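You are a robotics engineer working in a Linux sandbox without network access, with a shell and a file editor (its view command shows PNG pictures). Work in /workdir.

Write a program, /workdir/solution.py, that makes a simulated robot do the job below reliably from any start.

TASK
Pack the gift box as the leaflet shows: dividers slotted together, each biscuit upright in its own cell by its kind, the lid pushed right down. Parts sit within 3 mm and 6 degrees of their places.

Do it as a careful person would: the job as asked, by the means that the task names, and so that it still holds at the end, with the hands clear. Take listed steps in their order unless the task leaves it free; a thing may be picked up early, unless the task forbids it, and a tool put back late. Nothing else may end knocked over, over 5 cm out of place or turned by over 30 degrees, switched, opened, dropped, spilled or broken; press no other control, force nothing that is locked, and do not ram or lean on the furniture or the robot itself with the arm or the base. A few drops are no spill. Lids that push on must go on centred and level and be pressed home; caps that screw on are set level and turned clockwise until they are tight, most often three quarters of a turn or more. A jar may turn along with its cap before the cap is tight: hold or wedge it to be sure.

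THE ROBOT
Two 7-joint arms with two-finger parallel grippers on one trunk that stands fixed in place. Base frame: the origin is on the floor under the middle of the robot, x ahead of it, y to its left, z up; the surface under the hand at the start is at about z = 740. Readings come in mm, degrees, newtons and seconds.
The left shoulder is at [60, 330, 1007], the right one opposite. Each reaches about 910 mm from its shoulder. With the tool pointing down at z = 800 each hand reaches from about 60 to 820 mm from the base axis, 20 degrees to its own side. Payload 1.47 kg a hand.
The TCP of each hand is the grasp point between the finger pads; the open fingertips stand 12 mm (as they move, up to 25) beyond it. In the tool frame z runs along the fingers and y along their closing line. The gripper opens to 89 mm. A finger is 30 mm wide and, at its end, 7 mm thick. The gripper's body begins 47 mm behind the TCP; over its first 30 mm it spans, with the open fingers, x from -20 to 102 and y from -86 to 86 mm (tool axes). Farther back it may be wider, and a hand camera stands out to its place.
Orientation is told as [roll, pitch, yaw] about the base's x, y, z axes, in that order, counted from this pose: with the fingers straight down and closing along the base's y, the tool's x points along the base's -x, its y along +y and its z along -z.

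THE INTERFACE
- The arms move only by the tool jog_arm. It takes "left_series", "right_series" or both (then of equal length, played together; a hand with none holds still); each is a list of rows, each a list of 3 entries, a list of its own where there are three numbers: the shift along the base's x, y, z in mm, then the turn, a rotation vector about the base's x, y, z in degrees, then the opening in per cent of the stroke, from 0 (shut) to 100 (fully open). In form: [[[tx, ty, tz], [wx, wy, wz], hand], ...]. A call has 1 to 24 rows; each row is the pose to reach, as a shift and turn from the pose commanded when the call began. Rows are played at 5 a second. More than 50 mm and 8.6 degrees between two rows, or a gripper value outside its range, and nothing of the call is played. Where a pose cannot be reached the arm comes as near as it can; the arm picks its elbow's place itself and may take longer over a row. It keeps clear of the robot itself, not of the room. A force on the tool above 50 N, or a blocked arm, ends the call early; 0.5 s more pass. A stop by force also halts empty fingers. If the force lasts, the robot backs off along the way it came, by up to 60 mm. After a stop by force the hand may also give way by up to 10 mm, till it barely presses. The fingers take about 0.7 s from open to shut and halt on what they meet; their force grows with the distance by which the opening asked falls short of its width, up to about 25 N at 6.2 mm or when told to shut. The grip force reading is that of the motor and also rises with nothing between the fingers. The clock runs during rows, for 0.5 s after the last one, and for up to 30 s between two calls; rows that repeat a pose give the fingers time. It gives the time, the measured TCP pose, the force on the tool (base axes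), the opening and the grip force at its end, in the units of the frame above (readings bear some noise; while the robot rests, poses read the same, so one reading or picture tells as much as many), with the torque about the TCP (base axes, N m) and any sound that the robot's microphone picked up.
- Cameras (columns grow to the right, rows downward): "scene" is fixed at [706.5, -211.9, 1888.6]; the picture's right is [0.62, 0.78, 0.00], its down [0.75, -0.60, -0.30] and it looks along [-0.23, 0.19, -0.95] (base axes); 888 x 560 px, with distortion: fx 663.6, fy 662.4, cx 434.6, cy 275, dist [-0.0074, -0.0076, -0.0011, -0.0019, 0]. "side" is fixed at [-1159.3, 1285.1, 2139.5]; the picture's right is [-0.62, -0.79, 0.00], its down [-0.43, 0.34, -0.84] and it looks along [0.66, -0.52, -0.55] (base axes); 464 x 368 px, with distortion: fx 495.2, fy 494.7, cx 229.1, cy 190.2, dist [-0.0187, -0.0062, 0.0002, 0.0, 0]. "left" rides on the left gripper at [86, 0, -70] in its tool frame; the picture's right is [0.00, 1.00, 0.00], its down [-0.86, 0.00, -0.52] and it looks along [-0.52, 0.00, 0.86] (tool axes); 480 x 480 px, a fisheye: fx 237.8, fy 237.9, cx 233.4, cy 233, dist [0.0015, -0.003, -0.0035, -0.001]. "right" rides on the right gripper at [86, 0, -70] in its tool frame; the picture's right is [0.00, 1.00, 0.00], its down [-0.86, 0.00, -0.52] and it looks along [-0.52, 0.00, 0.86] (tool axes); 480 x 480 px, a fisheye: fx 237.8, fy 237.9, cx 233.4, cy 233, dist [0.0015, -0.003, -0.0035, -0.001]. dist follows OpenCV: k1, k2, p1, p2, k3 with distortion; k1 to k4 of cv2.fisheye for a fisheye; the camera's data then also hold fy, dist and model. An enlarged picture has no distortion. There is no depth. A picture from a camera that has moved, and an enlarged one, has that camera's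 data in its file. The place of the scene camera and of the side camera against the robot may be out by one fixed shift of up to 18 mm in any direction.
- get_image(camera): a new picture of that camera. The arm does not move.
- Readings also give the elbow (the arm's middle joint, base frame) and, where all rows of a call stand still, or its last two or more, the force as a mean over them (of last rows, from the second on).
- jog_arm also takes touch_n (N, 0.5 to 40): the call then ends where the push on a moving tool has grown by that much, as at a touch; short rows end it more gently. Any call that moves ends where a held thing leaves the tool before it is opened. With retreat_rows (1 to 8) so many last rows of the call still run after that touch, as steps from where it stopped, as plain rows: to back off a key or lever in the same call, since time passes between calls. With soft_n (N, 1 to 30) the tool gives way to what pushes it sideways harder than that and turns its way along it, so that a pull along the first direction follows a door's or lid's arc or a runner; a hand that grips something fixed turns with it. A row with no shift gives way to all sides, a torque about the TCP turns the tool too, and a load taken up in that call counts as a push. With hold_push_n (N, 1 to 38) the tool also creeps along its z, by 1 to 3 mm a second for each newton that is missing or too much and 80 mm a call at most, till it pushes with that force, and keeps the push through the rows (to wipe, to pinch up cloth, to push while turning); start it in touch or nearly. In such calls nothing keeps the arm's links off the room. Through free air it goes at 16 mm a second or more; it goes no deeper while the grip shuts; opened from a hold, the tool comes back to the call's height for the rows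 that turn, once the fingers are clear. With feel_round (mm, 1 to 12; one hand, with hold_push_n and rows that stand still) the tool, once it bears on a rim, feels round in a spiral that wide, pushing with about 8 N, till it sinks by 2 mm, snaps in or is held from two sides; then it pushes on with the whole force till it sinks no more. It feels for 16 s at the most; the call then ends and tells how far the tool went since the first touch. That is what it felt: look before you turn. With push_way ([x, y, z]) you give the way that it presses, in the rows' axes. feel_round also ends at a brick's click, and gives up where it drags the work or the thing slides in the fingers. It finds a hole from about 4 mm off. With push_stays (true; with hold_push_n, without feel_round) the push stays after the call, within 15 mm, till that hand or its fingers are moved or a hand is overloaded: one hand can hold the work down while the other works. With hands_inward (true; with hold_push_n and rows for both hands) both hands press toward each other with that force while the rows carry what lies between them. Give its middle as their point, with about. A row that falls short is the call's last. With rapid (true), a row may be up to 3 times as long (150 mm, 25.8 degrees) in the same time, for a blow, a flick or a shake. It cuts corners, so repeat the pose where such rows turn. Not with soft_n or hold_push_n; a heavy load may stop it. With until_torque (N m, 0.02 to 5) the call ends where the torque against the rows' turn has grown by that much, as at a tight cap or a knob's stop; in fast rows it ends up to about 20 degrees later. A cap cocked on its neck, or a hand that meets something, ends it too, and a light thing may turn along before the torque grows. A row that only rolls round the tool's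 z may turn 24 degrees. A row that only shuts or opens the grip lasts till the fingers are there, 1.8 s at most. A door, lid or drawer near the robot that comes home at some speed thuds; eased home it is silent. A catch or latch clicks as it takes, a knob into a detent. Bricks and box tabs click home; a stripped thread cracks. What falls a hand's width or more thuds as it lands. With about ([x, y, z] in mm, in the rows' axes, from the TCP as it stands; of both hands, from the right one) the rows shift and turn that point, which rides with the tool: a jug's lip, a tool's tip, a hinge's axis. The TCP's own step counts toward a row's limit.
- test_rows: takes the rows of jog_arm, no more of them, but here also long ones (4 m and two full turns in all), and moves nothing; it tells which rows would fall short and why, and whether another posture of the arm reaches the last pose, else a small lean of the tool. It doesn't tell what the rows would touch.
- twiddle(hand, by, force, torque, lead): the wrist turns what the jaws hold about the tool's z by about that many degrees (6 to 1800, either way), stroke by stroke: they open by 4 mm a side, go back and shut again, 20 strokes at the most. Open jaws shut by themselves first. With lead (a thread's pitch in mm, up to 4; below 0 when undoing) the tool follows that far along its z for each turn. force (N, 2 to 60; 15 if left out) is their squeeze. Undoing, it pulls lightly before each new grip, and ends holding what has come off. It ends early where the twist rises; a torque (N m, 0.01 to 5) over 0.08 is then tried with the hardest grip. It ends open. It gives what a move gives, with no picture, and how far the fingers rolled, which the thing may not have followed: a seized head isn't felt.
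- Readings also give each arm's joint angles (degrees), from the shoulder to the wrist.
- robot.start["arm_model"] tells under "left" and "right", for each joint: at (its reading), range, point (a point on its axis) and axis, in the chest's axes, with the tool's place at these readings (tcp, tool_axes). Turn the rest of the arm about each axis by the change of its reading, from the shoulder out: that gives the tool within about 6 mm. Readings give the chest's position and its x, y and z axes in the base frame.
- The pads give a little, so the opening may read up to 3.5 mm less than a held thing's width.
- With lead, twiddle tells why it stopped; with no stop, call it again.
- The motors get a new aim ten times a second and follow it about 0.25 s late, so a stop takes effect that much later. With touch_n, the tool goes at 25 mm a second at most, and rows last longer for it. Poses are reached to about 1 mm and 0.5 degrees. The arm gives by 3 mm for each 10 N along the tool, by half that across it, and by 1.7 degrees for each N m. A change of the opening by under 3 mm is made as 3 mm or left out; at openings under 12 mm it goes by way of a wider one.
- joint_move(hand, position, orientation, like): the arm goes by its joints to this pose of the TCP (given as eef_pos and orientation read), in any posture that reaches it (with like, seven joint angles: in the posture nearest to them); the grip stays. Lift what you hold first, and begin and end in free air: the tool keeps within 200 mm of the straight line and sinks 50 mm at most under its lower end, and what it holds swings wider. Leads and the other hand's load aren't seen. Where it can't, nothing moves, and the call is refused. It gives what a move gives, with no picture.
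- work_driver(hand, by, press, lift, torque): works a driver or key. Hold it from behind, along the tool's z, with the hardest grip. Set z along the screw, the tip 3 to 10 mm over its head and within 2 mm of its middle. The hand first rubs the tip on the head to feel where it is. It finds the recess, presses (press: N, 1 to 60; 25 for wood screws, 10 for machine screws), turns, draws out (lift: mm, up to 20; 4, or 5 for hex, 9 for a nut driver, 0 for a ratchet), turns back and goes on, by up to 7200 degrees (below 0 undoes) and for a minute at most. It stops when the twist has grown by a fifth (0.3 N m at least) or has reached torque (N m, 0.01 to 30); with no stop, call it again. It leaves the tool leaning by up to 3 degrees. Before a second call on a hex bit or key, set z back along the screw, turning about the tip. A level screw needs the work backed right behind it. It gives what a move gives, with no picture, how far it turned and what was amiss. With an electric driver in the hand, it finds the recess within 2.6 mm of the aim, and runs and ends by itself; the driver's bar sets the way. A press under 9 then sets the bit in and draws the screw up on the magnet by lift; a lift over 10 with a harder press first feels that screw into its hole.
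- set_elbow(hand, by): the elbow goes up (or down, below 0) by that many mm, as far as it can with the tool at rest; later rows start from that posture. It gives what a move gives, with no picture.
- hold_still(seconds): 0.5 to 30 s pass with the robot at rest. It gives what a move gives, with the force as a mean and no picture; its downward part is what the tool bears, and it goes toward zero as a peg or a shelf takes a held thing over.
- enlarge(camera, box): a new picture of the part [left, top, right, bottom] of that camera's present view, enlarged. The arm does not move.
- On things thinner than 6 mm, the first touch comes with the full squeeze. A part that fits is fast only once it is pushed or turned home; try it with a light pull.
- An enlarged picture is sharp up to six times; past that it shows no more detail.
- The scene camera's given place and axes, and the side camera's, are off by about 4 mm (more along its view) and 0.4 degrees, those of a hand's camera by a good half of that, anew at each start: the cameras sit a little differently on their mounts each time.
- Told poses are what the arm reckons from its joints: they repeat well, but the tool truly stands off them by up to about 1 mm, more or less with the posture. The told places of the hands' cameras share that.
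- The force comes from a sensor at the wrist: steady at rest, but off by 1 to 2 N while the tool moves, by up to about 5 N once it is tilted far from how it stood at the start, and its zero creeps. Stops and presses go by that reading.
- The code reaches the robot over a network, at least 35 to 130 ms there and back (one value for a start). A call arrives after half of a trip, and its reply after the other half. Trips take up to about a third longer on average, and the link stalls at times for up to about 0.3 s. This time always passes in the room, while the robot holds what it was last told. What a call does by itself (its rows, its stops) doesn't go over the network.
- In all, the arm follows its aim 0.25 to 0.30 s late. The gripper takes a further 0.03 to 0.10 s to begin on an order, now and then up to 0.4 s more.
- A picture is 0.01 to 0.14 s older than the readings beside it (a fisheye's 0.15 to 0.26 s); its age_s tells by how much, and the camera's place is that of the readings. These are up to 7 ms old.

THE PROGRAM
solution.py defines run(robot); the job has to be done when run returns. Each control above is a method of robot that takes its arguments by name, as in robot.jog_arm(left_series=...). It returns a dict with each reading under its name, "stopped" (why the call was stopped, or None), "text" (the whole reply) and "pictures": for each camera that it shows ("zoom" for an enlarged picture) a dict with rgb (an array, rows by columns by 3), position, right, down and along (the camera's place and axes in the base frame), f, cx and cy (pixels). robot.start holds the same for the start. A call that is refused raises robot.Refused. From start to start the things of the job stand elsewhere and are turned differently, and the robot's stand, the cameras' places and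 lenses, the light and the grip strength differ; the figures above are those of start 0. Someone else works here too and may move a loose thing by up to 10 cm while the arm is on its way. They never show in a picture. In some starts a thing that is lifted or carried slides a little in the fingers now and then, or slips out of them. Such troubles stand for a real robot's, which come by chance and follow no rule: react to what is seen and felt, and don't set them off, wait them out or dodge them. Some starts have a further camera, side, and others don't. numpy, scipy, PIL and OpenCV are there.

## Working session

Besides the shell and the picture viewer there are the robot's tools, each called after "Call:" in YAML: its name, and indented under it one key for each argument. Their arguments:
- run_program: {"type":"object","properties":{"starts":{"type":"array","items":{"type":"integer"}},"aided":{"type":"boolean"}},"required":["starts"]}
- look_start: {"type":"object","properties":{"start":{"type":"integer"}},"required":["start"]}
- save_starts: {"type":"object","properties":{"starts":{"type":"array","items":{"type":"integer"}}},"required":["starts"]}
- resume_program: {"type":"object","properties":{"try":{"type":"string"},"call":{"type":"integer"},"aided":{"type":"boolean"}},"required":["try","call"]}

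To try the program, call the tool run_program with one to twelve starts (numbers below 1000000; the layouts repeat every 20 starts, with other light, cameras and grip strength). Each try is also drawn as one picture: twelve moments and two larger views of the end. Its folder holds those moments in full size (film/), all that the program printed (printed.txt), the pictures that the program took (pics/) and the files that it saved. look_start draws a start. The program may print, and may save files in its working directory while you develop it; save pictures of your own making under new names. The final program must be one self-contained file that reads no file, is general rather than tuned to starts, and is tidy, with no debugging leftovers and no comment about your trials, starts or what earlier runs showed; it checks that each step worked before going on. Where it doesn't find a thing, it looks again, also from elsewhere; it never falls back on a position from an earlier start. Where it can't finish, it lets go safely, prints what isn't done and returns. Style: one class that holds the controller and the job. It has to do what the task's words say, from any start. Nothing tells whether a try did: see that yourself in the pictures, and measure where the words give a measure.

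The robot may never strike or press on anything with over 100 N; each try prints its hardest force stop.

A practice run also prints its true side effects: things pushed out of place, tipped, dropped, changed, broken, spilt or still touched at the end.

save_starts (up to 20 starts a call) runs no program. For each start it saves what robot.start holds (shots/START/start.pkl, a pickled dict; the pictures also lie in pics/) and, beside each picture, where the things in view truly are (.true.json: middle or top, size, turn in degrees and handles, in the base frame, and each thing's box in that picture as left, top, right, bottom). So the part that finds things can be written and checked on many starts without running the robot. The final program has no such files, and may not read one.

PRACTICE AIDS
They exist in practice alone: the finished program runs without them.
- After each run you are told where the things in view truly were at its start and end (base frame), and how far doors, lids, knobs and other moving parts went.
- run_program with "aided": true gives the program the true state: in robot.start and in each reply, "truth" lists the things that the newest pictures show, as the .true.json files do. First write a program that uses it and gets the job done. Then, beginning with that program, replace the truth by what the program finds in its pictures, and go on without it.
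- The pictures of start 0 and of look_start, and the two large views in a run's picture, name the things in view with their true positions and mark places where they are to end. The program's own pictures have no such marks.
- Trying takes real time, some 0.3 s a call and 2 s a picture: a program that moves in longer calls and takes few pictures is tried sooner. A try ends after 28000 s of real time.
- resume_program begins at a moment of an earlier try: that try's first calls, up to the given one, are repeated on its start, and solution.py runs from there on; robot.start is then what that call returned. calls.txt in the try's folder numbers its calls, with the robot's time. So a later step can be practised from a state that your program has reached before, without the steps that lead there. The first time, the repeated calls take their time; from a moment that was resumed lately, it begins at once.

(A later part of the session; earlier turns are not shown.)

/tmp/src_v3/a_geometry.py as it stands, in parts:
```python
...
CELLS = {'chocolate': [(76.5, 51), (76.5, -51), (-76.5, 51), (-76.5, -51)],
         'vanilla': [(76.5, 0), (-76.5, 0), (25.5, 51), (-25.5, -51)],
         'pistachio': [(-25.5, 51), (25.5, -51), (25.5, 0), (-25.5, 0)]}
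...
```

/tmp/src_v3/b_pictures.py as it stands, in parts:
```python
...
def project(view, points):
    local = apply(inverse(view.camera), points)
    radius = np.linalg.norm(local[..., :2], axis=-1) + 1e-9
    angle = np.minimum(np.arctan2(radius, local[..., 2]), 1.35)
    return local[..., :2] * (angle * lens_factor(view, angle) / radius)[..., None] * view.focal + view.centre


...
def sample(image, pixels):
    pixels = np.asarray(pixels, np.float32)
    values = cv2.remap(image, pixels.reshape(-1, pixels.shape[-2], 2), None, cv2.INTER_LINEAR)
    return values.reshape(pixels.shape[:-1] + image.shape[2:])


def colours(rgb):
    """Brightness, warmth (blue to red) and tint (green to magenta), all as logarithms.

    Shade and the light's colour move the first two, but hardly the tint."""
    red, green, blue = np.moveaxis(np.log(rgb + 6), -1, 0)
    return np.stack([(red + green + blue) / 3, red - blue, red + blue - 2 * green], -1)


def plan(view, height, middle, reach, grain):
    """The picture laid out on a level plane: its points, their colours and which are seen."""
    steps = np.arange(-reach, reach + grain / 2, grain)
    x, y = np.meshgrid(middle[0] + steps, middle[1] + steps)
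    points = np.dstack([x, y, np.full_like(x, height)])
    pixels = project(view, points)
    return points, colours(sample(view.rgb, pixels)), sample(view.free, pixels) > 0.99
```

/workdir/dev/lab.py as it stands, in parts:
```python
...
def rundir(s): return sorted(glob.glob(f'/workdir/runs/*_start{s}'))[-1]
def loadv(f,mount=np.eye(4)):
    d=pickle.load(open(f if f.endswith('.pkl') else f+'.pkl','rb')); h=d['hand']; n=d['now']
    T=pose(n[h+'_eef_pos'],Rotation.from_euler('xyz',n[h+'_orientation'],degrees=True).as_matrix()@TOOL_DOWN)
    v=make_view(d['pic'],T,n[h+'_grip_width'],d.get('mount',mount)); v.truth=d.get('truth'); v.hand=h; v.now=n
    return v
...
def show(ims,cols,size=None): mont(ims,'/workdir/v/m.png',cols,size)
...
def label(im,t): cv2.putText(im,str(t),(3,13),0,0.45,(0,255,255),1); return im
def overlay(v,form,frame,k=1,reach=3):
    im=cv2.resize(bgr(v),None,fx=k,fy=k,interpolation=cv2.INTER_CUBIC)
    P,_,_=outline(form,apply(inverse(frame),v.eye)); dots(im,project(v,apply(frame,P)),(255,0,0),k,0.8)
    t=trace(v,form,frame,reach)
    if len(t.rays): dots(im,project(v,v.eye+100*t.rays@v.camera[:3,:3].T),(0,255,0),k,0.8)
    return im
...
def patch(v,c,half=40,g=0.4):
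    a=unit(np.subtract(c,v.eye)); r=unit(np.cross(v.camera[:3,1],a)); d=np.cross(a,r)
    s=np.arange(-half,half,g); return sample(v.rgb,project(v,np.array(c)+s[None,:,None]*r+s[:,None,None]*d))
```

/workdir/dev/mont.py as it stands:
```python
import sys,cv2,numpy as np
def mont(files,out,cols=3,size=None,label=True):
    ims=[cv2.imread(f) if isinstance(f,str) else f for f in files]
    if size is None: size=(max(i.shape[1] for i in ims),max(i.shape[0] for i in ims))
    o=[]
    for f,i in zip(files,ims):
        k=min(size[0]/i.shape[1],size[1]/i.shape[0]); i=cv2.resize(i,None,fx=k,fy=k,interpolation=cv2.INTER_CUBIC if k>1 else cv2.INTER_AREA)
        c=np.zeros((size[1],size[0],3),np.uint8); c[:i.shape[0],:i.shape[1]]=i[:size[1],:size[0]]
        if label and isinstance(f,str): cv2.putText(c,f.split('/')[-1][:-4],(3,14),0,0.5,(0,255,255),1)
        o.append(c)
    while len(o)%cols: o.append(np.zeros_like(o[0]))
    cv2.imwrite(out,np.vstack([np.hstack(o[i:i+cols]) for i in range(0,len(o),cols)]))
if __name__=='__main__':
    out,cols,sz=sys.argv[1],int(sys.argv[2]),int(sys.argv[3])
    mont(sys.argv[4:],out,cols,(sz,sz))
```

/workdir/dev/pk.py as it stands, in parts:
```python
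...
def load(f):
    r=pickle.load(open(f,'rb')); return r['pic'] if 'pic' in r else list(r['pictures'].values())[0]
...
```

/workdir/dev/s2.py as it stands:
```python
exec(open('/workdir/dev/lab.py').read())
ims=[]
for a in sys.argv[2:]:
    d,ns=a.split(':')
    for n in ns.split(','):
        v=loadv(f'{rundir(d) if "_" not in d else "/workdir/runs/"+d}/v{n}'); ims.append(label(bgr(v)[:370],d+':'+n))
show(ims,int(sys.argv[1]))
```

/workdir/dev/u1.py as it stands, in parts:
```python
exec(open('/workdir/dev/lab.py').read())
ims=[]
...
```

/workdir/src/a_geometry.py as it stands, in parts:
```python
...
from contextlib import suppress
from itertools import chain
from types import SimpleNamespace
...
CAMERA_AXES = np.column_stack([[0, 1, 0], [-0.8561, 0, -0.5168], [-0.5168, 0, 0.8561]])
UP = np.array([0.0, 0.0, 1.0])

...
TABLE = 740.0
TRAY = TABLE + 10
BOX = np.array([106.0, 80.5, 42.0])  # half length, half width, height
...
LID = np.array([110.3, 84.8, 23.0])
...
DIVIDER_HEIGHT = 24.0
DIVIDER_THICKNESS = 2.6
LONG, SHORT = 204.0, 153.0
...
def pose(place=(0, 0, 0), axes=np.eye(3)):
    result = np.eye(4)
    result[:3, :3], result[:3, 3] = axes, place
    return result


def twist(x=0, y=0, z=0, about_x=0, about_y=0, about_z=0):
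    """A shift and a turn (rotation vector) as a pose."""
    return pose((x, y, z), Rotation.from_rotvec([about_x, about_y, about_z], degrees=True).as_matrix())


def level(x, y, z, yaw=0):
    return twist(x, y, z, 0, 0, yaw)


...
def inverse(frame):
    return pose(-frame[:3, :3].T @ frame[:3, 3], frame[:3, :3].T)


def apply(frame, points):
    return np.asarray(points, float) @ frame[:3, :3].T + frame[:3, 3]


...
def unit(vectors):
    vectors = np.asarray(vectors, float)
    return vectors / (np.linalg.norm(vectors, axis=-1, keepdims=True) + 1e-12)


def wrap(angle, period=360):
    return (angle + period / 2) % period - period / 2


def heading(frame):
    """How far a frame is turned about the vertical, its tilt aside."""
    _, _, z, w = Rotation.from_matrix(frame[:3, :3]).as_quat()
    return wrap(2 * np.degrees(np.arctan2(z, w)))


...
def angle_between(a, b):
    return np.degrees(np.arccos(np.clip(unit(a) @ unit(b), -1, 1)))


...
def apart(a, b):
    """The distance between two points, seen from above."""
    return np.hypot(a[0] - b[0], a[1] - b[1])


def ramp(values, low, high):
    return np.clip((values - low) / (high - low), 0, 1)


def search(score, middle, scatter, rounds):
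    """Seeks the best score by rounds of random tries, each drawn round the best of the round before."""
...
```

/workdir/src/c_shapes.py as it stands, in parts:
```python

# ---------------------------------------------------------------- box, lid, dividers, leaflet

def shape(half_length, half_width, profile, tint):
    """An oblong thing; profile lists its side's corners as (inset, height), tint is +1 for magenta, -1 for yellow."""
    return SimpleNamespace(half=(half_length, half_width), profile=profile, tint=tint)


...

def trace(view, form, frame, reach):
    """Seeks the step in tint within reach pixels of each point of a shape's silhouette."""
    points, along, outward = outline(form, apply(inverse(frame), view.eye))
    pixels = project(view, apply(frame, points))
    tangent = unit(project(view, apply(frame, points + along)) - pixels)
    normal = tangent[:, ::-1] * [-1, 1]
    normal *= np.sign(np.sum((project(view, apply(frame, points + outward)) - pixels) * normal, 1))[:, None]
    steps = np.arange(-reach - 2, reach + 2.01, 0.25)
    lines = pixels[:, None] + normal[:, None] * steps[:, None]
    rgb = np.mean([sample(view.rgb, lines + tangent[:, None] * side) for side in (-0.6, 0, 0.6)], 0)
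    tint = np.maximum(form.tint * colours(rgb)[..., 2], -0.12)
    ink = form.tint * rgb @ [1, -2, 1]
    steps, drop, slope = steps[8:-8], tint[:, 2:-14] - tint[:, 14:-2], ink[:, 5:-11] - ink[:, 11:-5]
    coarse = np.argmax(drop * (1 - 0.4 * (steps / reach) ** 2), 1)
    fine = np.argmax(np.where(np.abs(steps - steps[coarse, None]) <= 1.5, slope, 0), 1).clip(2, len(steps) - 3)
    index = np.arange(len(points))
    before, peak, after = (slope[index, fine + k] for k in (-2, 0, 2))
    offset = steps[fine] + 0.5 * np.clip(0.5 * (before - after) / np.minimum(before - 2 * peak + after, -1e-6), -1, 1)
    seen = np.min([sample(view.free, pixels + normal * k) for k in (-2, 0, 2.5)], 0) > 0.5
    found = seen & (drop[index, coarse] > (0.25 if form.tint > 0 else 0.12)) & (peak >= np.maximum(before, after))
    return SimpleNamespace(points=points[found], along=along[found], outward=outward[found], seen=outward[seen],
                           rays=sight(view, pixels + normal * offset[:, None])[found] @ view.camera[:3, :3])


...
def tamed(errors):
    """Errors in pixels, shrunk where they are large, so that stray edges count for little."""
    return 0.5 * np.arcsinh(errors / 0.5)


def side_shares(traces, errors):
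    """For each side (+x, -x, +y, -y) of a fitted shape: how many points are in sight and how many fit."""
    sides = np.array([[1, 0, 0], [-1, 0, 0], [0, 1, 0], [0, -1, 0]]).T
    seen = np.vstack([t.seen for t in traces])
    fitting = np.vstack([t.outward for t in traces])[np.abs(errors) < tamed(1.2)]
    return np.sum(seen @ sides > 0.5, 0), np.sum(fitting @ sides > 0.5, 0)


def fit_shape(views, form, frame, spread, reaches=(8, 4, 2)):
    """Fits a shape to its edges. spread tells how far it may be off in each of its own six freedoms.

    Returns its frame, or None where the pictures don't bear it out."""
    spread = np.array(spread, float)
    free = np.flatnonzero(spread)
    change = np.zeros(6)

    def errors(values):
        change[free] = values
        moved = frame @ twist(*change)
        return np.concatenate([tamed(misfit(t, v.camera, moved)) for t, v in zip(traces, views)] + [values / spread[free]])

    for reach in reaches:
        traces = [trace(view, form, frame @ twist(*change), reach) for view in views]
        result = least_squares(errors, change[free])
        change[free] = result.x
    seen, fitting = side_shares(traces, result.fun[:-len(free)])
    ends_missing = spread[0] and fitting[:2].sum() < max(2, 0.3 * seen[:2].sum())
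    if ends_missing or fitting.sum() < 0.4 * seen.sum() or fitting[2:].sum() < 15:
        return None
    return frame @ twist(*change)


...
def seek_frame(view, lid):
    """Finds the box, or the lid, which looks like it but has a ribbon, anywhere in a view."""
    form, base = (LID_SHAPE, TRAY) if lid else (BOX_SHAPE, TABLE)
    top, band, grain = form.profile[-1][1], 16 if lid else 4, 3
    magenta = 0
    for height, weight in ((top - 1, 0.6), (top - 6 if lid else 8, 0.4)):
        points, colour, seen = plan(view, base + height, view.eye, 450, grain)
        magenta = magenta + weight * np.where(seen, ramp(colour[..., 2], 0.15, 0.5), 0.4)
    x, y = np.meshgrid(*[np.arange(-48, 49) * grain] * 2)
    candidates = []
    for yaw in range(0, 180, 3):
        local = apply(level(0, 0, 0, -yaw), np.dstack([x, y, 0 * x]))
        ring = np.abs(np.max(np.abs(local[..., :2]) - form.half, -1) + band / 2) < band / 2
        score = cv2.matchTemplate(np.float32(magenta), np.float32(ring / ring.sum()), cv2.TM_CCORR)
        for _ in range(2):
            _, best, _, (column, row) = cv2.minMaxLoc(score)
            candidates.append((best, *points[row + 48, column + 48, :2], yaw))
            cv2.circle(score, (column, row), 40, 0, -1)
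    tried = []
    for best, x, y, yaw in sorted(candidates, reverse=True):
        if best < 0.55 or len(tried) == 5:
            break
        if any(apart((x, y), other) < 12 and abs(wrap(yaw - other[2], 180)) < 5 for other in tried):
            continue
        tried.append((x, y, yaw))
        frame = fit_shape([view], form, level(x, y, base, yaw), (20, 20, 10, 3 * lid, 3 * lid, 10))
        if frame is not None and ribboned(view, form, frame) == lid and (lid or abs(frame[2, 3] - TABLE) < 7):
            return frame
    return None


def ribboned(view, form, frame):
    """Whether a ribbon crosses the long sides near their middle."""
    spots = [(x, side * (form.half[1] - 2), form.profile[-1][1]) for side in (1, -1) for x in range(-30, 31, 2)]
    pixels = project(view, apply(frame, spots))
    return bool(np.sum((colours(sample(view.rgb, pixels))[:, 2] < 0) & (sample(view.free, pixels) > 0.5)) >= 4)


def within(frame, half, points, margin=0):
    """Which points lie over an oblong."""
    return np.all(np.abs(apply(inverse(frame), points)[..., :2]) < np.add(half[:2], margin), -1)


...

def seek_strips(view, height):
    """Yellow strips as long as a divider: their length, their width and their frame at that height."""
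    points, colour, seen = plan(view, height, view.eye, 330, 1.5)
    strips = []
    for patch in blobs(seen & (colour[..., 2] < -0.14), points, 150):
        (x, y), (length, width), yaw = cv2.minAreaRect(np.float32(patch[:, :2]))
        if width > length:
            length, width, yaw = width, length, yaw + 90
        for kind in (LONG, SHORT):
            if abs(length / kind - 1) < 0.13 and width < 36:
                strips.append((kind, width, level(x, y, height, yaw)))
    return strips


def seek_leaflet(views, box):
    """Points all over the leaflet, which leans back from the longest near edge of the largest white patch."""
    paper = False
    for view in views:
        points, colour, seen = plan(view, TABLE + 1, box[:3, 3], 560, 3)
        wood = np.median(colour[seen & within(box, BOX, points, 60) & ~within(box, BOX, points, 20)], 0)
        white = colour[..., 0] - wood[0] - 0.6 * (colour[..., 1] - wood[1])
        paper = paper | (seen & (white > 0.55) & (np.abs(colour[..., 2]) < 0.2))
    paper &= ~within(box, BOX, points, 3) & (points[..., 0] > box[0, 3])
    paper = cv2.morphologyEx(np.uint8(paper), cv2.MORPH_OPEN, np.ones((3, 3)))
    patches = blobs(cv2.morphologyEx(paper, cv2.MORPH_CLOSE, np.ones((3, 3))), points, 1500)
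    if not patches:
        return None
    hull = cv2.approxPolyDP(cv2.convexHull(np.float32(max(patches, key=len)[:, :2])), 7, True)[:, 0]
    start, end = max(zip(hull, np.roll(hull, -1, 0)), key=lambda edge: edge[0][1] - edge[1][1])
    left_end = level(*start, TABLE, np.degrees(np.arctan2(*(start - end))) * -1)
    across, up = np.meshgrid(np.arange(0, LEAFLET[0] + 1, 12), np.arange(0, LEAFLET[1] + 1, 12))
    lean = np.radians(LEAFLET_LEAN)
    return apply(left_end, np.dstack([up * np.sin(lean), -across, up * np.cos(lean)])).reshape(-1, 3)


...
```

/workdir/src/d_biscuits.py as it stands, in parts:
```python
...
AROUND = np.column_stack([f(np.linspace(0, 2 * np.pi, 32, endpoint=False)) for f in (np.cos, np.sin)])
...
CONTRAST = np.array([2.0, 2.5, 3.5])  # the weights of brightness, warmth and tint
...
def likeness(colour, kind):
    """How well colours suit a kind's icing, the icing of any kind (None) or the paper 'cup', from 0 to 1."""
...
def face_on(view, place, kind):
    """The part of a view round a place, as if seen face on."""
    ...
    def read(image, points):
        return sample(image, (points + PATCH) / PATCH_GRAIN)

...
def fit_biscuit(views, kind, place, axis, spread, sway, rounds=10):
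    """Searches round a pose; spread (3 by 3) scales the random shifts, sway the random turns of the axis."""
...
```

```bash
cd /workdir; python3 - <<'E'
p='src/c_shapes.py'; s=open(p).read()
a=s.index('def shape('); b=s.index('def trace(')
s=s[:a]+'''def oblong(size, profile):
    """The magenta box or lid, with its frame under its middle; profile lists its side's corners as (inset, height)."""
    def outline(eye):
        for out, way, half, reach in ((X, Y, size[0], size[1] - 7), (Y, X, size[1], size[0] - 7)):
            for sign in (1, -1):
                inset, height = max(profile, key=lambda p: (half - p[0] - sign * eye @ out) / (eye[2] - p[1]))
                for step in np.linspace(-reach, reach, int(reach / 1.5)):
                    yield sign * out * (half - inset) + way * step + UP * height, way, sign * out

    return SimpleNamespace(size=size, outline=outline, tint=1)


def plate(length):
    """A yellow divider, with its frame in its middle."""
    def outline(eye):
        for way, first, second in ((X, Y, UP), (UP, X, Y), (Y, UP, X)):
            reach = max(half @ way - 4, 0.4)
            for a, b in product((first, -first), (second, -second)):
                if (eye @ a > half @ first) != (eye @ b > half @ second):
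                    for step in np.linspace(-reach, reach, max(int(reach / 1.5), 5)):
                        yield (a + b) * half + way * step, way, b if eye @ a > half @ first else a

    half = np.array([length, DIVIDER_THICKNESS, DIVIDER_HEIGHT]) / 2
    return SimpleNamespace(outline=outline, tint=-1)


BOX_SHAPE = oblong(BOX, [(0, 0), (0, BOX[2] - 1.7), (1, BOX[2])])
LID_SHAPE = oblong(LID, [(0, 0), (0, LID[2])])


'''+s[b:]
s=s.replace('''    points, along, outward = outline(form, apply(inverse(frame), view.eye))
''','''    points, along, outward = map(np.array, zip(*form.outline(apply(inverse(frame), view.eye))))
''')
s=s.replace('along=along[found], outward=outward[found], seen=outward[seen],','along=along[found], seen=along[seen],')
a=s.index('def side_shares'); b=s.index('def fit_shape')
s=s[:a]+s[b:]
s=s.replace('''    seen, fitting = side_shares(traces, result.fun[:-len(free)])
    ends_missing = spread[0] and fitting[:2].sum() < max(2, 0.3 * seen[:2].sum())
    if ends_missing or fitting.sum() < 0.4 * seen.sum() or fitting[2:].sum() < 15:
''','''    seen = np.vstack([t.seen for t in traces]).sum(0)
    fitting = np.vstack([t.along for t in traces])[np.abs(result.fun[:-len(free)]) < tamed(1.2)].sum(0)
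    ends_missing = spread[0] and fitting[1:].sum() < max(2, 0.3 * seen[1:].sum())
    if ends_missing or fitting.sum() < 0.4 * seen.sum() or fitting[0] < 15:
''')
s=s.replace('top, band, grain = form.profile[-1][1], 16 if lid else 4, 3','top, band, grain = form.size[2], 16 if lid else 4, 3')
s=s.replace('np.abs(local[..., :2]) - form.half, -1)','np.abs(local[..., :2]) - form.size[:2], -1)')
s=s.replace('side * (form.half[1] - 2), form.profile[-1][1])','side * (form.size[1] - 2), form.size[2])')
s=s.replace('abs(frame[2, 3] - TABLE) < 7','abs(frame[2, 3] - TABLE) < 13')
a=s.index('def seek_strips'); b=s.index('def seek_leaflet')
s=s[:a]+s[b:]
s=s.replace('box, lid, dividers, leaflet','box, lid, leaflet')
open(p,'w').write(s)
p='src/a_geometry.py'; s=open(p).read()
s=s.replace('UP = np.array([0.0, 0.0, 1.0])','X, Y, UP = np.eye(3)').replace('import chain','import chain, product')
open(p,'w').write(s)
p='dev/lab.py'; s=open(p).read()
s=s.replace('P,_,_=outline(form,apply(inverse(frame),v.eye))','P=np.array([q[0] for q in form.outline(apply(inverse(frame),v.eye))])')
s+='''
def L(d,n): return loadv(f'{rundir(d) if "_" not in str(d) else "/workdir/runs/"+d}/v{n}')
'''
open(p,'w').write(s)
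E
cat > src/e_dividers.py <<'E'


# ---------------------------------------------------------------- loose dividers

def yellowness(colour):
    return ramp(colour[..., 2], -0.04, -0.2) * ramp(colour[..., 1], -0.3, 0)


def seek_dividers(view, length):
    """Yellow strips as long as a divider: the frame at the middle of each, how well it suits and how broad it is."""
    grain = 2
    points, colour, seen = plan(view, TRAY + DIVIDER_HEIGHT / 2, view.eye, 360, grain)
    yellow, cells = np.float32(yellowness(colour) * seen), length / grain
    candidates = []
    for yaw in np.arange(0, 180, 1.5):
        turn = cv2.getRotationMatrix2D((len(yellow) // 2,) * 2, yaw, 1)
        turned, places = (cv2.warpAffine(np.float32(image), turn, yellow.shape) for image in (yellow, points))
        pieces, spots, broad = (cv2.blur(turned, size) for size in ((11, 1), (5, 3), (int(cells) | 1, 13)))
        line = np.sort([np.roll(pieces, round(share * cells), 1) for share in np.linspace(-0.41, 0.41, 8)], 0)[:2].mean(0)
        beyond = np.maximum(*(np.roll(spots, side * round(0.53 * cells + 3), 1) for side in (1, -1)))
        score = line + 0.2 * broad - 0.5 * beyond
        for peak in zip(*np.nonzero((score > 0.55) & (score == cv2.dilate(score, np.ones((9, 31)))))):
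            candidates.append(SimpleNamespace(frame=level(*places[peak], yaw), score=score[peak], breadth=broad[peak]))
    strips = []
    for strip in sorted(candidates, key=lambda strip: -strip.score):
        if not any(lies_along(strip.frame, other.frame, 14) for other in strips):
            strips.append(strip)
    return strips


def lies_along(frame, other, distance):
    """Whether one strip lies on the line of another."""
    return within(other, (80, distance), frame[:3, 3]) and abs(frame[:3, 0] @ other[:3, 0]) > np.cos(np.radians(20))


def fit_divider(views, length, frame):
    """Searches for a divider round a frame; returns the best frame and its score."""
    def moved(tries):
        turns = Rotation.from_matrix(frame[:3, :3]) * Rotation.from_euler('xyz', tries[..., 3:], degrees=True)
        return apply(frame, tries[..., :3]), turns.as_matrix()

    def step(view, image, points, outward):
        inner, outer = (sample(image, project(view, points + outward * k)) for k in (-1, 1))
        return np.mean(np.tanh((outer[..., 1] - inner[..., 1]) / 0.2) * inner[..., 2] * outer[..., 2], 1)

    def score(tries):
        middle, axes = moved(tries)
        middle, along, normal, up = (part[:, None] for part in (middle, *axes.transpose(2, 0, 1)))
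        line = middle + np.linspace(-0.47, 0.47, 14)[:, None] * length * along
        across = middle + np.array([[-8], [0], [8]]) * up
        total = 0
        for view, image in zip(views, images):
            out = unit(np.cross(along, view.eye - middle))
            corner = sum(np.sign(np.sum(out * way, -1, keepdims=True)) * way * size / 2
                         for way, size in ((normal, DIVIDER_THICKNESS), (up, DIVIDER_HEIGHT)))
            face = sample(image, project(view, np.hstack([line + up * 7, line - up * 7])))
            total = total + 0.3 * np.mean(face[..., 0] * face[..., 2], 1)
            for side in (1, -1):
                total += 0.25 * step(view, image, line + side * corner, side * 1.5 * out)
                total += 0.1 * step(view, image, across + side * along * length / 2, side * 2.5 * along)
        return total / len(views)

    images = [np.float32(np.dstack([yellowness(colour), colour[..., 2].clip(-0.5, 0), view.free]))
              for view in views for colour in [colours(view.rgb)]]
    best, worth = search(score, np.zeros(6), np.diag([6, 6, 6, 20, 4, 3]), 14)
    return pose(*moved(best)), worth


def slot_depth(views, length, frame):
    """How plainly a divider's slots show where they belong in this frame."""
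    spots, side = ((-51, 0, 51), 1) if length == LONG else ((-25.5, 25.5), -1)
    points = apply(frame, [[[(x + beside, 0, side * z) for z in (5, 7, 9, 11)] for x in spots] for beside in (0, -6, 6)])
    steps = []
    for view in views:
        slot, *beside = colours(sample(view.rgb, project(view, points))) * CONTRAST
        steps.append(np.linalg.norm(slot - beside, axis=-1).min(0).mean(-1))
    return np.max(steps, 0).min()


def size_up_divider(views, length, rough):
    """A divider's frame from close views, however it lies, with z toward its top edge. None if it isn't there."""
    fits = [fit_divider(views, length, rough @ twist(about_x=roll)) for roll in range(0, 180, 45)]
    for frame, _ in sorted(fits, key=lambda fit: -fit[1]):
        frame = fit_shape(views, plate(length), frame, (5, 5, 5, 20, 3, 3), (5, 3, 2))
        if frame is not None:
            frame = max(frame, frame @ twist(about_x=180), key=lambda frame: slot_depth(views, length, frame))
            if slot_depth(views, length, frame) > 0.4:
                return frame
    return None
E
cat > dev/u2.py <<'E'
exec(open('/workdir/dev/lab.py').read())
cases=[('67',14,(15,16,17),LONG),('67',27,(28,29,30),SHORT),('67',35,(36,37,38),SHORT),('67',43,(44,45,46),SHORT),('71',22,(23,24,25),SHORT),('71',30,(31,32,33),SHORT)]
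ims=[]
for d,o,ns,ln in cases:
    v=L(d,o); t0=time.time(); S=seek_dividers(v,ln); t1=time.time()
    vs=[L(d,n) for n in ns]
    print(d,o,'seek %.1fs'%(t1-t0),' '.join('(%.0f %.0f y%.0f s%.2f b%.2f)'%(*s.frame[:2,3],heading(s.frame),s.score,s.breadth) for s in S[:9]),len(S))
    for s in S[:6]:
        if apart(s.frame[:3,3],vs[0].eye)>90: continue
        t0=time.time(); F=size_up_divider(vs,ln,s.frame)
        if F is None: print('    None',s.frame[:2,3]); continue
        t=min([t for t in vs[0].truth if 'divider' in t['name']],key=lambda t:np.linalg.norm(t['centre']-F[:3,3]))
        print('    %.1fs'%(time.time()-t0),F[:3,3],'yaw %.1f tilt %.1f pitch %.1f'%(wrap(np.degrees(np.arctan2(F[1,0],F[0,0])),180),angle_between(F[:3,2],UP),np.degrees(F[2,0])),'| truth',t['name'][:5],t['centre'],wrap(t['yaw'],180),t['tilt'],'%.2f'%slot_depth(vs,ln,F))
E
python3 dev/u2.py
```

```text
67 14 seek 2.2s (363 -145 y68 s1.18 b0.89) (308 -264 y88 s1.12 b0.59) (366 -211 y94 s0.68 b0.50) (554 -269 y0 s0.62 b0.49) (323 -222 y72 s0.56 b0.64) 5
    0.7s [ 362.1  -144.54  754.16] yaw 64.9 tilt 87.0 pitch -6.7 | truth long  [362.0, -144.0, 754.0] 65.0 87 1.94
    None [ 365.67 -211.11]
67 27 seek 2.4s (491 -92 y105 s1.20 b0.98) (305 -235 y82 s1.14 b0.75) (368 -261 y88 s1.11 b0.59) (399 -263 y90 s1.10 b0.48) (347 -168 y51 s1.09 b0.81) (378 -120 y74 s1.08 b0.79) (321 -228 y74 s1.07 b0.80) (355 -210 y142 s0.56 b0.58) 8
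    0.7s [492.49 -88.65 780.78] yaw -76.5 tilt 91.9 pitch 5.4 | truth short [492.0, -89.0, 782.0] -76.0 91 1.57
67 35 seek 2.4s (492 -84 y104 s1.20 b0.98) (423 -215 y98 s1.14 b0.70) (348 -173 y51 s1.12 b0.81) (368 -264 y88 s1.10 b0.48) (541 -268 y174 s1.09 b0.70) (351 -172 y74 s1.06 b0.77) (307 -286 y84 s1.04 b0.73) (381 -122 y72 s0.99 b0.76) 8
    0.7s [ 422.45 -215.3   757.96] yaw -82.2 tilt 48.8 pitch -0.0 | truth short [422.0, -215.0, 759.0] -82.0 49 2.34
    1.0s [ 352.31 -166.7   756.68] yaw 64.8 tilt 92.6 pitch -6.8 | truth long  [363.0, -144.0, 754.0] 65.0 87 2.46
    0.7s [ 369.74 -261.24  761.61] yaw 89.4 tilt 0.1 pitch 0.1 | truth short [369.0, -261.0, 762.0] 89.0 0 1.21
    0.8s [ 352.34 -166.67  756.67] yaw 64.9 tilt 92.7 pitch -7.0 | truth long  [363.0, -144.0, 754.0] 65.0 87 2.44
67 43 seek 2.4s (355 -166 y68 s1.19 b0.96) (423 -216 y99 s1.17 b0.85) (361 -264 y84 s1.17 b0.85) (352 -251 y105 s1.12 b0.83) (307 -286 y86 s0.96 b0.49) (340 -167 y63 s0.94 b0.63) 6
    0.7s [ 352.28 -166.73  755.73] yaw 65.2 tilt 91.5 pitch -7.6 | truth long  [363.0, -144.0, 754.0] 65.0 87 1.60
    0.7s [ 422.61 -215.06  758.2 ] yaw -82.2 tilt 48.4 pitch -0.1 | truth short [422.0, -215.0, 759.0] -82.0 49 2.20
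    0.7s [ 359.46 -260.71  762.34] yaw 89.3 tilt 81.6 pitch -0.5 | truth short [359.0, -261.0, 763.0] 89.0 80 1.97
    0.7s [ 359.46 -260.72  762.34] yaw 89.3 tilt 81.6 pitch -0.5 | truth short [359.0, -261.0, 763.0] 89.0 80 1.98
    0.7s [ 307.64 -285.77  761.18] yaw 89.4 tilt 179.4 pitch -0.2 | truth long  [308.0, -261.0, 762.0] 89.0 1 1.12
    0.7s [ 352.29 -166.71  755.76] yaw 65.2 tilt 91.6 pitch -7.5 | truth long  [363.0, -144.0, 754.0] 65.0 87 1.60
71 22 seek 2.3s (347 -275 y87 s1.14 b0.69) (514 -7 y170 s1.12 b0.88) (376 -285 y90 s1.12 b0.62) (509 37 y87 s0.82 b0.37) (561 41 y84 s0.71 b0.32) 5
    0.7s [522.84  -9.12 775.44] yaw -14.4 tilt 90.8 pitch 6.7 | truth short [523.0, -9.0, 774.0] -15.0 91 1.93
    None [509.19  36.74]
    0.7s [561.27  39.16 755.52] yaw 85.5 tilt 177.4 pitch -0.6 | truth long  [560.0, 11.0, 756.0] 85.0 2 1.43
71 30 seek 2.3s (363 -277 y90 s1.20 b0.99) (346 -278 y88 s1.13 b0.64) (364 -274 y69 s0.65 b0.73) (508 -281 y177 s0.58 b0.50) 4
    0.7s [ 368.09 -276.51  760.59] yaw 87.1 tilt 89.0 pitch 0.1 | truth short [368.0, -276.0, 761.0] 87.0 90 2.39
    0.7s [ 348.53 -275.36  761.24] yaw 87.2 tilt 0.4 pitch -0.2 | truth short [349.0, -275.0, 762.0] 87.0 0 1.55
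    None [ 363.57 -273.74]
```

```bash
cd /workdir; for s in 61 63 68; do grep -n "short\|RuntimeError" runs/022_start$s/log.txt | grep -v "HELD\|DROP" | tail -4 | cut -c1-330; done; python3 - <<'E'
import glob,json
import numpy as np
for s in range(20):
    f=glob.glob(f'/workdir/shots/{s}/pics/*scene*.true.json') or glob.glob(f'/workdir/shots/{s}/*scene*.true.json')
    if not f: continue
    d=json.load(open(f[0])); T=d if isinstance(d,list) else d.get('things') or list(d.values())[0]
    print(s,[(t['name'][0],int(t['centre'][0]),int(t['centre'][1])) for t in T if 'divider' in t['name']], [ (t['name'][0],int(t['centre'][0]),int(t['centre'][1]),t.get('tilt')) for t in T if 'biscuit' in t['name'] and (t['centre'][0]<300 or t['centre'][0]>720 or t.get('tilt',0)>5)])
E
```

```text
373:    raise RuntimeError(f'the {hand} hand cannot get to {goal[:3, 3].round()}')
374:RuntimeError: the left hand cannot get to [173. 385. 856.]
293:    raise RuntimeError(f'the {hand} hand cannot get to {goal[:3, 3].round()}')
294:RuntimeError: the left hand cannot get to [191. 324. 828.]
67:    raise RuntimeError(f'the {hand} hand cannot get to {goal[:3, 3].round()}')
68:RuntimeError: the right hand cannot get to [ 175. -294.  868.]
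0 [('l', 297, -251), ('l', 328, -252), ('s', 359, -252), ('s', 390, -252), ('s', 421, -252)] []
1 [('l', 237, -217), ('l', 268, -216), ('s', 299, -215), ('s', 330, -214), ('s', 361, -213)] [('c', 254, 506, 0), ('v', 255, 404, 0), ('p', 288, 300, 0)]
2 [('l', 299, -234), ('l', 330, -232), ('s', 361, -230), ('s', 392, -228), ('s', 423, -226)] [('c', 285, 474, 29)]
3 [('l', 252, -340), ('l', 283, -341), ('s', 314, -341), ('s', 345, -342), ('s', 376, -342)] [('c', 286, 309, 0), ('v', 261, 248, 0), ('p', 256, 94, 0)]
4 [('l', 305, -240), ('l', 336, -240), ('s', 367, -240), ('s', 398, -240), ('s', 429, -240)] [('c', 296, 421, 0)]
5 [('l', 290, -265), ('l', 320, -263), ('s', 351, -261), ('s', 382, -259), ('s', 413, -257)] []
6 [('l', 353, -212), ('l', 384, -213), ('s', 415, -214), ('s', 446, -215), ('s', 477, -216)] [('p', 392, 140, 180), ('p', 647, 138, 180)]
7 [('l', 307, -261), ('l', 338, -261), ('s', 369, -261), ('s', 400, -262), ('s', 431, -262)] []
8 [('l', 245, -223), ('l', 276, -224), ('s', 307, -225), ('s', 338, -226), ('s', 369, -228)] [('c', 291, 512, 0), ('p', 279, 272, 0)]
9 [('l', 405, -190), ('l', 436, -190), ('s', 467, -190), ('s', 498, -190), ('s', 529, -190)] [('p', 442, 243, 27)]
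10 [('l', 400, -296), ('l', 431, -296), ('s', 462, -296), ('s', 493, -296), ('s', 524, -297)] [('p', 705, 136, 22)]
11 [('l', 286, -272), ('l', 317, -273), ('s', 348, -275), ('s', 379, -277), ('s', 410, -278)] []
12 [('l', 290, -289), ('l', 321, -290), ('s', 352, -292), ('s', 383, -294), ('s', 414, -295)] [('c', 281, 377, 23)]
13 [('l', 255, -260), ('l', 286, -261), ('s', 317, -261), ('s', 348, -262), ('s', 379, -263)] [('c', 288, 407, 0), ('v', 287, 322, 0), ('p', 263, 230, 0)]
14 [('l', 344, -215), ('l', 375, -213), ('s', 406, -212), ('s', 437, -210), ('s', 468, -208)] [('p', 374, 237, 27)]
15 [('l', 291, -335), ('l', 321, -332), ('s', 352, -329), ('s', 383, -327), ('s', 414, -324)] [('p', 298, 137, 23), ('c', 488, 485, 180)]
16 [('l', 355, -240), ('l', 386, -240), ('s', 417, -240), ('s', 448, -240), ('s', 479, -240)] []
17 [('l', 297, -358), ('l', 328, -356), ('s', 359, -353), ('s', 390, -351), ('s', 421, -348)] [('p', 352, 83, 29), ('c', 401, 386, 27)]
18 [('l', 347, -303), ('l', 378, -306), ('s', 409, -308), ('s', 439, -311), ('s', 470, -313)] []
19 [('l', 299, -240), ('l', 330, -239), ('s', 361, -239), ('s', 392, -238), ('s', 423, -238)] [('p', 347, 237, 24)]
```

```bash
cd /workdir; cat > dev/u3.py <<'E'
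exec(open('/workdir/dev/lab.py').read())
import re,collections
R=collections.defaultdict(list)
for r in ['019_start41','019_start53','019_start47','019_start56','021_start46','022_start75','022_start60','022_start61','022_start62','022_start70','020_start53']:
    fs=[re.search(r'look v(\d+)',l)[1] for l in open(f'runs/{r}/log.txt') if 'look v' in l and 'HELD' not in l and re.search(r' (929|930|869|870|871)\.\d\|',l)]
    for n in fs[::2]:
        v=L(r,n); d=pickle.load(open(f'runs/{r}/v{n}.pkl','rb'))
        if not v.truth or d['box'] is None: continue
        tb=[t for t in v.truth if t['name']=='gift box'][0]
        if apart(tb['centre'],v.eye)>90 or sum(within(d['box'],BOX,t['centre']) for t in v.truth if 'divider' in t['name'])<5: continue
        box=fit_shape([v],BOX_SHAPE,d['box'],(10,10,0,0,0,5))
        if box is None: continue
        B=[t for t in v.truth if 'biscuit' in t['name']]
        full=len([t for t in B if within(box,BOX,t['centre'])])>=8
        for kind in CELLS:
            for c in CELLS[kind]:
                m=apply(box,(*c,20)); 
                if v.eye[2]<960 and abs(apply(inverse(box),v.eye)[0]-c[0])>45: continue
                t=min(B,key=lambda t:apart(t['centre'],m)); there=apart(t['centre'],m)<20 and t['centre'][2]<800
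                b=fit_biscuit([v],kind,m,UP,np.diag([2.5,2.5,0]),0,6)
                core=np.array([(*w*r_,h) for r_,h in((4,15.6),(9,14.8),(13.5,12.8)) for w in AROUND[::2]])
                cov=likeness(colours(sample(v.rgb,project(v,b.place+core))),kind).mean()
                state='seated' if there and t['tilt']<8 and t['name'].startswith(kind) else 'stray' if there else 'empty'
                R[kind,state,v.eye[2]<960].append((b.score,cov,*(b.place-t['centre'])[:2]*there,int(r[-2:]),int(n)))
pickle.dump(dict(R),open('/tmp/seat.pkl','wb'))
for k in sorted(R):
    a=np.array(R[k])
    if k[1]=='empty': 
        a2=a[a[:,1]<0.6]; print(k,len(a),'score pct',np.percentile(a2[:,0],[50,95,100]),'cov',np.percentile(a2[:,1],[50,95,100]),'high',len(a)-len(a2))
    else: print(k,len(a),'score',np.percentile(a[:,0],[0,5,50,100]),'cov',np.percentile(a[:,1],[0,5,50,100]),'err',np.percentile(np.hypot(a[:,2],a[:,3]),[50,90,100]))
E
python3 dev/u3.py
```

```text
('chocolate', 'empty', np.False_) 65 score pct [0.12 0.24 0.28] cov [0.15 0.49 0.5 ] high 31Traceback (most recent call last):
  File "/workdir/dev/u3.py", line 29, in <module>
    a2=a[a[:,1]<0.6]; print(k,len(a),'score pct',np.percentile(a2[:,0],[50,95,100]),'cov',np.percentile(a2[:,1],[50,95,100]),'high',len(a)-len(a2))
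                                                 ~~~~~~~~~~~~~^^^^^^^^^^^^^^^^^^^^^
    return _quantile_unchecked(
        a, q, axis, out, overwrite_input, method, keepdims, weights)
    return _ureduce(a,
                    func=_quantile_ureduce_func,
    ...<5 lines>...
                    overwrite_input=overwrite_input,
                    method=method)
    r = func(a, **kwargs)
    result = _quantile(arr,
                       quantiles=q,
    ...<2 lines>...
                       out=out,
                       weights=wgt)
    slices_having_nans = np.isnan(arr[-1, ...])
                                  ~~~^^^^^^^^^
IndexError: index -1 is out of bounds for axis 0 with size 0
```

```bash
cd /workdir; cat > dev/u3b.py <<'E'
import pickle,numpy as np
np.set_printoptions(suppress=True,precision=2,linewidth=200)
R=pickle.load(open('/tmp/seat.pkl','rb'))
for k in sorted(R):
    a=np.array(R[k])
    if k[1]=='empty': print(k[0],k[1],int(k[2]),len(a),'score',np.sort(a[:,0])[[len(a)//2,-min(len(a),8),-min(len(a),3),-1]],'cov',np.percentile(a[:,1],[50,90,100]), 'n>0.3',(a[:,0]>0.3).sum(), 'cov of those',a[a[:,0]>0.3,1].min(initial=9))
    else: print(k[0],k[1],int(k[2]),len(a),'score',np.percentile(a[:,0],[0,5,50,100]),'cov',np.percentile(a[:,1],[0,5,50,100]),'err',np.percentile(np.hypot(a[:,2],a[:,3]),[50,90,100]))
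a=np.array(R['chocolate','seated',False]); print(a[np.argsort(a[:,0])[:4]]); print(a[np.argsort(a[:,1])[:4]])
E
python3 dev/u3b.py; python3 dev/s2.py 4 021_start46:100 022_start75:133,137 022_start60:60 022_start60:100,101 022_start61:70,71
```

```text
chocolate empty 0 65 score [0.27 0.69 0.78 0.83] cov [0.5  0.97 1.  ] n>0.3 31 cov of those 0.7555935978889465
chocolate empty 1 3 score [0.57 0.52 0.52 0.65] cov [0.9  0.91 0.91] n>0.3 3 cov of those 0.8796125054359436
chocolate seated 0 87 score [0.15 0.43 0.63 0.77] cov [0.12 0.78 0.93 1.  ] err [1.94 3.7  4.68]
chocolate seated 1 9 score [0.38 0.38 0.6  0.69] cov [0.76 0.77 0.92 0.97] err [1.93 2.51 2.79]
pistachio empty 0 125 score [-0.05  0.01  0.01  0.02] cov [0.   0.   0.01] n>0.3 0 cov of those 9.0
pistachio seated 0 27 score [0.8  0.84 0.89 0.95] cov [1. 1. 1. 1.] err [1.52 2.55 2.83]
pistachio seated 1 10 score [0.91 0.91 0.94 0.97] cov [1. 1. 1. 1.] err [1.34 1.92 1.97]
vanilla empty 0 110 score [0.16 0.67 0.76 0.79] cov [0.18 0.53 1.  ] n>0.3 11 cov of those 0.14424483478069305
vanilla empty 1 2 score [0.83 0.76 0.76 0.83] cov [1. 1. 1.] n>0.3 2 cov of those 1.0
vanilla seated 0 34 score [0.64 0.65 0.72 0.81] cov [0.98 0.98 1.   1.  ] err [1.78 2.58 3.27]
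vanilla seated 1 9 score [0.7  0.7  0.77 0.85] cov [1. 1. 1. 1.] err [1.34 1.77 1.83]
vanilla stray 0 8 score [0.1  0.11 0.31 0.52] cov [0.04 0.05 0.55 0.91] err [ 4.95 11.26 12.17]
[[  0.15   0.12   0.58   1.26  60.   100.  ]
 [  0.29   0.46   0.48  -1.37  60.   100.  ]
 [  0.33   0.68   3.17  -2.32  46.   101.  ]
 [  0.33   0.73   1.57  -1.91  46.   122.  ]]
[[  0.15   0.12   0.58   1.26  60.   100.  ]
 [  0.29   0.46   0.48  -1.37  60.   100.  ]
 [  0.33   0.68   3.17  -2.32  46.   101.  ]
 [  0.33   0.73   1.57  -1.91  46.   122.  ]]
```

View /workdir/v/m.png

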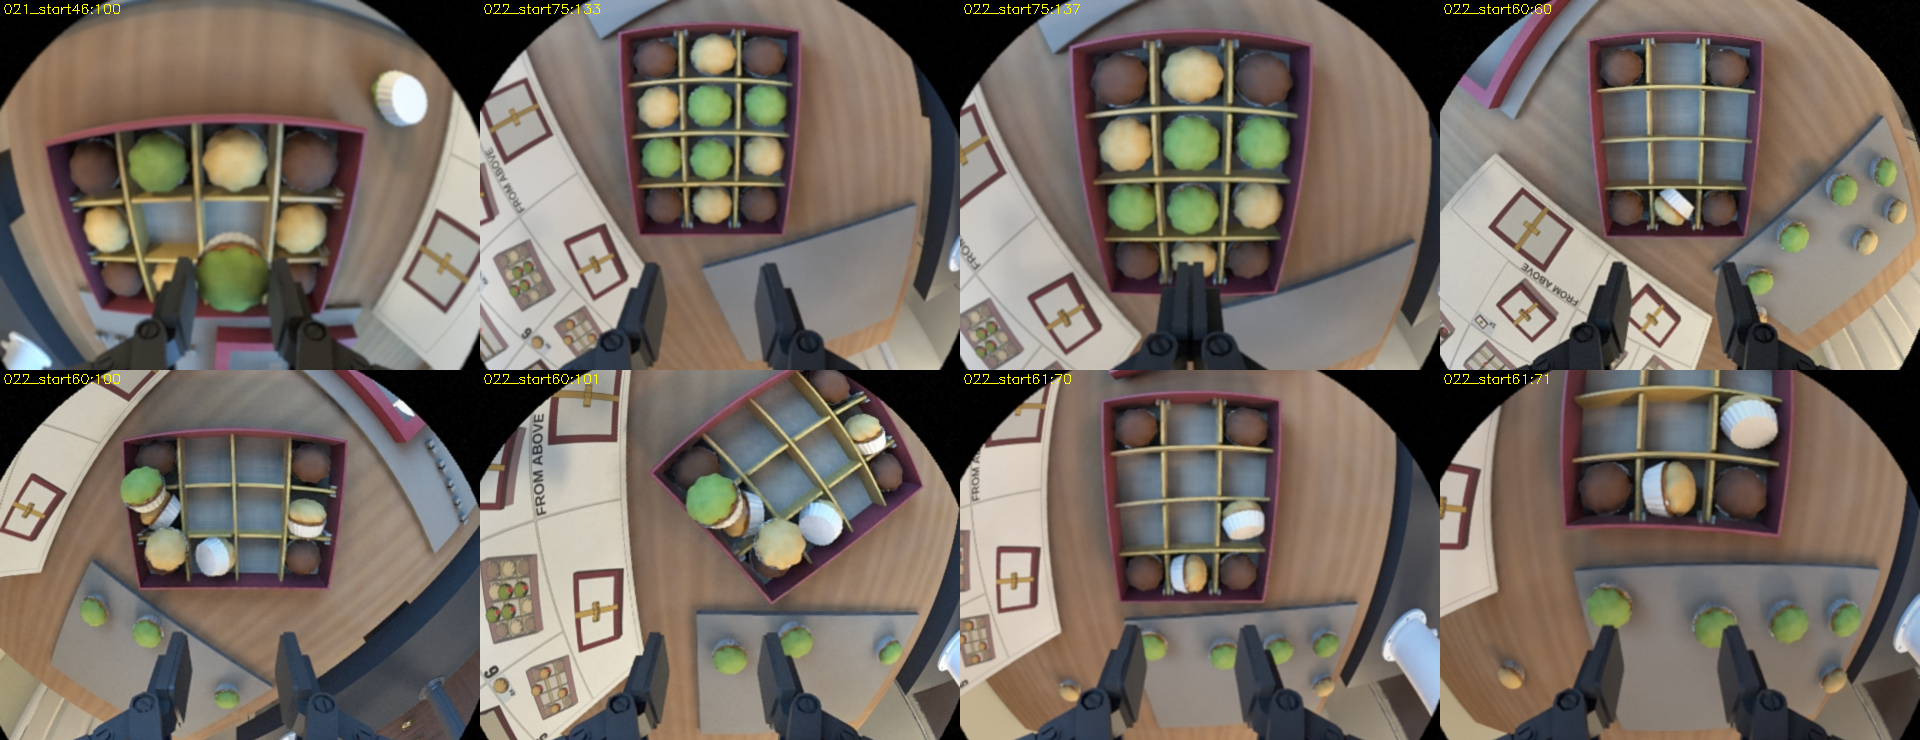

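```bash
cd /workdir; cat > dev/u4.py <<'E'
exec(open('/workdir/dev/lab.py').read())
def offsets(v,box):
    tb=[t for t in v.truth if t['name']=='gift box'][0]
    D=[t for t in v.truth if 'divider' in t['name']]
    c=np.mean([tb['centre'][:2]]+[t['centre'][:2] for t in D],0)
    TB=level(*c,740,heading(box)); out={}
    for t in v.truth:
        if 'bisc' in t['name'] and within(TB,BOX,t['centre']) and t['centre'][2]<765:
            p=apply(inverse(TB),t['centre'])[:2]; k,cell=min([(k,c) for k in CELLS for c in CELLS[k]],key=lambda c:apart(c[1],p))
            out[k,cell]=p-cell
    return out
if __name__=='__main__':
  for r,ns in (('022_start75',range(133,144)),('021_start46',range(118,140)),('020_start53',range(1,30)),('019_start41',range(95,125))):
    for n in ns:
        try: v=L(r,n)
        except Exception: continue
        d=pickle.load(open(f'runs/{r}/v{n}.pkl','rb'))
        if not v.truth or v.eye[2]>1010 or apart(v.eye,d['box'][:3,3])>90: continue
        box=fit_shape([v],BOX_SHAPE,d['box'],(10,10,0,0,0,5))
        if box is None: continue
        o=offsets(v,box)
        if len(o)<9: continue
        s=''
        for (k,c),e in o.items():
            if v.eye[2]<960 and abs(apply(inverse(box),v.eye)[0]-c[0])<40:
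                b=fit_biscuit([v],k,apply(box,(*c,20)),UP,np.diag([2.5,2.5,0]),0,6); m=apply(inverse(box),b.place)[:2]-c
                s+=' %s[%.1f %.1f]'%(k[0],*(m-e))
        print(r[-2:],n,'true off',np.sort([np.hypot(*e) for e in o.values()]).round(1)[::-1][:6],'meas err',s)
E
python3 dev/u4.py
```

```text
75 133 true off [3.9 3.2 3.  2.4 2.2 2.1] meas err 
75 137 true off [3.2 3.  2.3 2.3 2.1 2.1] meas err  c[0.5 0.9] v[-0.3 0.1] p[-0.5 0.1] v[-0.1 -0.2] p[-0.5 0.2] c[0.1 -0.7]
75 138 true off [3.  2.2 2.1 2.1 1.4 1.3] meas err  c[0.6 0.8] v[-0.2 -0.7] p[-0.2 -0.0] v[0.0 -0.1] p[-0.2 0.3] c[-0.3 -1.2]
75 139 true off [3.  2.1 2.1 2.  1.5 1.4] meas err  v[0.2 -0.5] p[-0.1 0.1] p[0.6 -0.6] p[-0.2 0.0] p[1.1 -0.3]
75 140 true off [2.1 2.  1.9 1.5 1.4 1.3] meas err  v[-0.3 -0.7] p[-0.4 0.1] p[0.2 -0.7] p[-0.6 0.1] p[0.3 -0.5]
75 141 true off [2.1 2.  2.  1.5 1.4 1.2] meas err  c[-0.1 0.6] p[-0.1 -1.2] v[1.0 -0.6] p[0.3 -0.4]
75 142 true off [2.2 1.6 1.4 1.3 1.3 1. ] meas err  c[-0.8 1.1] p[-0.3 -1.3] v[-0.0 -0.8] p[0.0 -0.7]
75 143 true off [2.2 2.  1.8 1.7 1.6 1.1] meas err 
46 118 true off [2.8 2.1 1.9 1.8 1.5 1.2] meas err  c[-0.0 -1.2] c[0.2 -0.5] v[1.1 0.3]
46 119 true off [2.1 1.9 1.8 1.6 1.6 1.2] meas err  c[0.3 -1.2] c[-0.4 -1.0] v[0.7 0.3]
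46 120 true off [2.1 2.  1.9 1.7 1.2 1.2] meas err  c[-1.5 -1.4] c[1.1 0.2] v[1.1 0.5]
46 121 true off [2.1 1.9 1.8 1.5 1.2 1.2] meas err  c[0.5 -1.6] c[0.0 0.1] v[0.8 0.4]
46 122 true off [2.1 1.8 1.7 1.4 1.2 1.1] meas err 
46 127 true off [2.3 2.2 2.1 1.7 1.6 1.3] meas err 
46 128 true off [1.8 1.6 1.4 1.4 1.3 1.2] meas err  v[4.7 -5.0] c[6.1 2.0]
53 1 true off [2.3 2.2 1.9 1.9 1.3 1.3] meas err  v[0.2 0.1] p[0.7 0.1] p[0.1 -1.0]
53 2 true off [2.3 2.2 1.9 1.9 1.9 1.4] meas err  v[0.3 -0.2] p[0.4 -0.1] p[-0.2 -1.2]
53 3 true off [2.3 2.2 1.9 1.9 1.9 1.4] meas err  v[0.3 -0.1] p[0.4 -0.3] p[1.1 0.4]
53 4 true off [2.3 2.3 2.2 1.9 1.9 1.9] meas err  v[0.2 0.2] p[0.1 0.3] p[1.0 0.3]
53 7 true off [3.7 2.3 2.3 2.2 2.  2. ] meas err  v[0.7 0.0] c[0.3 -0.2]
53 8 true off [3.7 2.4 2.2 2.  2.  1.9] meas err  v[0.7 -0.5] c[0.2 -0.1]
53 9 true off [3.7 2.3 2.3 2.  2.  1.9] meas err  v[0.3 0.0] p[0.8 -0.7] p[-3.0 -2.4]
53 10 true off [3.6 2.4 2.2 2.2 2.  1.7] meas err  v[1.0 0.4] p[0.5 -0.3] p[-3.4 -2.2]
53 13 true off [3.6 3.3 2.4 2.2 2.2 2. ] meas err  v[1.1 0.4] p[0.2 0.3] p[-0.4 -0.8]
53 14 true off [3.5 3.1 2.2 2.2 2.2 1.8] meas err  c[0.5 0.2] v[-0.2 0.7] p[-0.0 1.0] c[0.9 1.1] p[0.3 1.0]
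53 15 true off [3.6 3.2 2.3 2.2 2.2 1.7] meas err  v[0.7 -0.2] c[0.0 -0.0]
53 16 true off [3.5 3.1 2.3 2.2 2.2 1.8] meas err  v[0.4 -0.3] p[0.2 0.6] v[1.2 0.7] p[1.1 0.4] p[0.5 0.9] p[0.8 -0.8]
41 98 true off [2.9 2.7 2.3 1.6 1.6 1.3] meas err 
41 105 true off [3.  3.  2.2 1.9 1.6 1.4] meas err 
41 110 true off [3.1 3.  2.2 2.  1.8 1.3] meas err 
```

```bash
cd /workdir; cat > dev/u5.py <<'E'
exec(open('/workdir/dev/lab.py').read().replace("__main__","x"))
ims=[]
for r,n in (('021_start46',118),('021_start46',120),('022_start75',137),('022_start75',142),('020_start53',14),('019_start41',98)):
    v=L(r,n); d=pickle.load(open(f'runs/{r}/v{n}.pkl','rb')); box=fit_shape([v],BOX_SHAPE,d['box'],(10,10,0,0,0,5))
    cs=sorted(CELLS['chocolate'],key=lambda c:apart(apply(box,(*c,0)),v.eye))[:2]
    for c in cs:
        m=apply(box,(*c,20)); b=fit_biscuit([v],'chocolate',m,UP,np.diag([2.5,2.5,0]),0,6)
        p=face_on(v,m,'chocolate'); rgb=patch(v,m,35,0.3); col=colours(cv2.GaussianBlur(rgb,(0,0),1.5))
        g=np.uint8(np.clip(255*(rgb/rgb.max())**0.5,0,255))[:,:,::-1].copy()
        ims+= [label(g,f'{r[-2:]}:{n} {b.score:.2f}')]+[cv2.applyColorMap(np.uint8(255*ramp(col[...,k],lo,hi)),cv2.COLORMAP_JET) for k,lo,hi in ((1,-0.5,1.0),(2,-0.2,0.9))]
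show(ims,6)
E
python3 dev/u5.py
```

```text
(no output)
```

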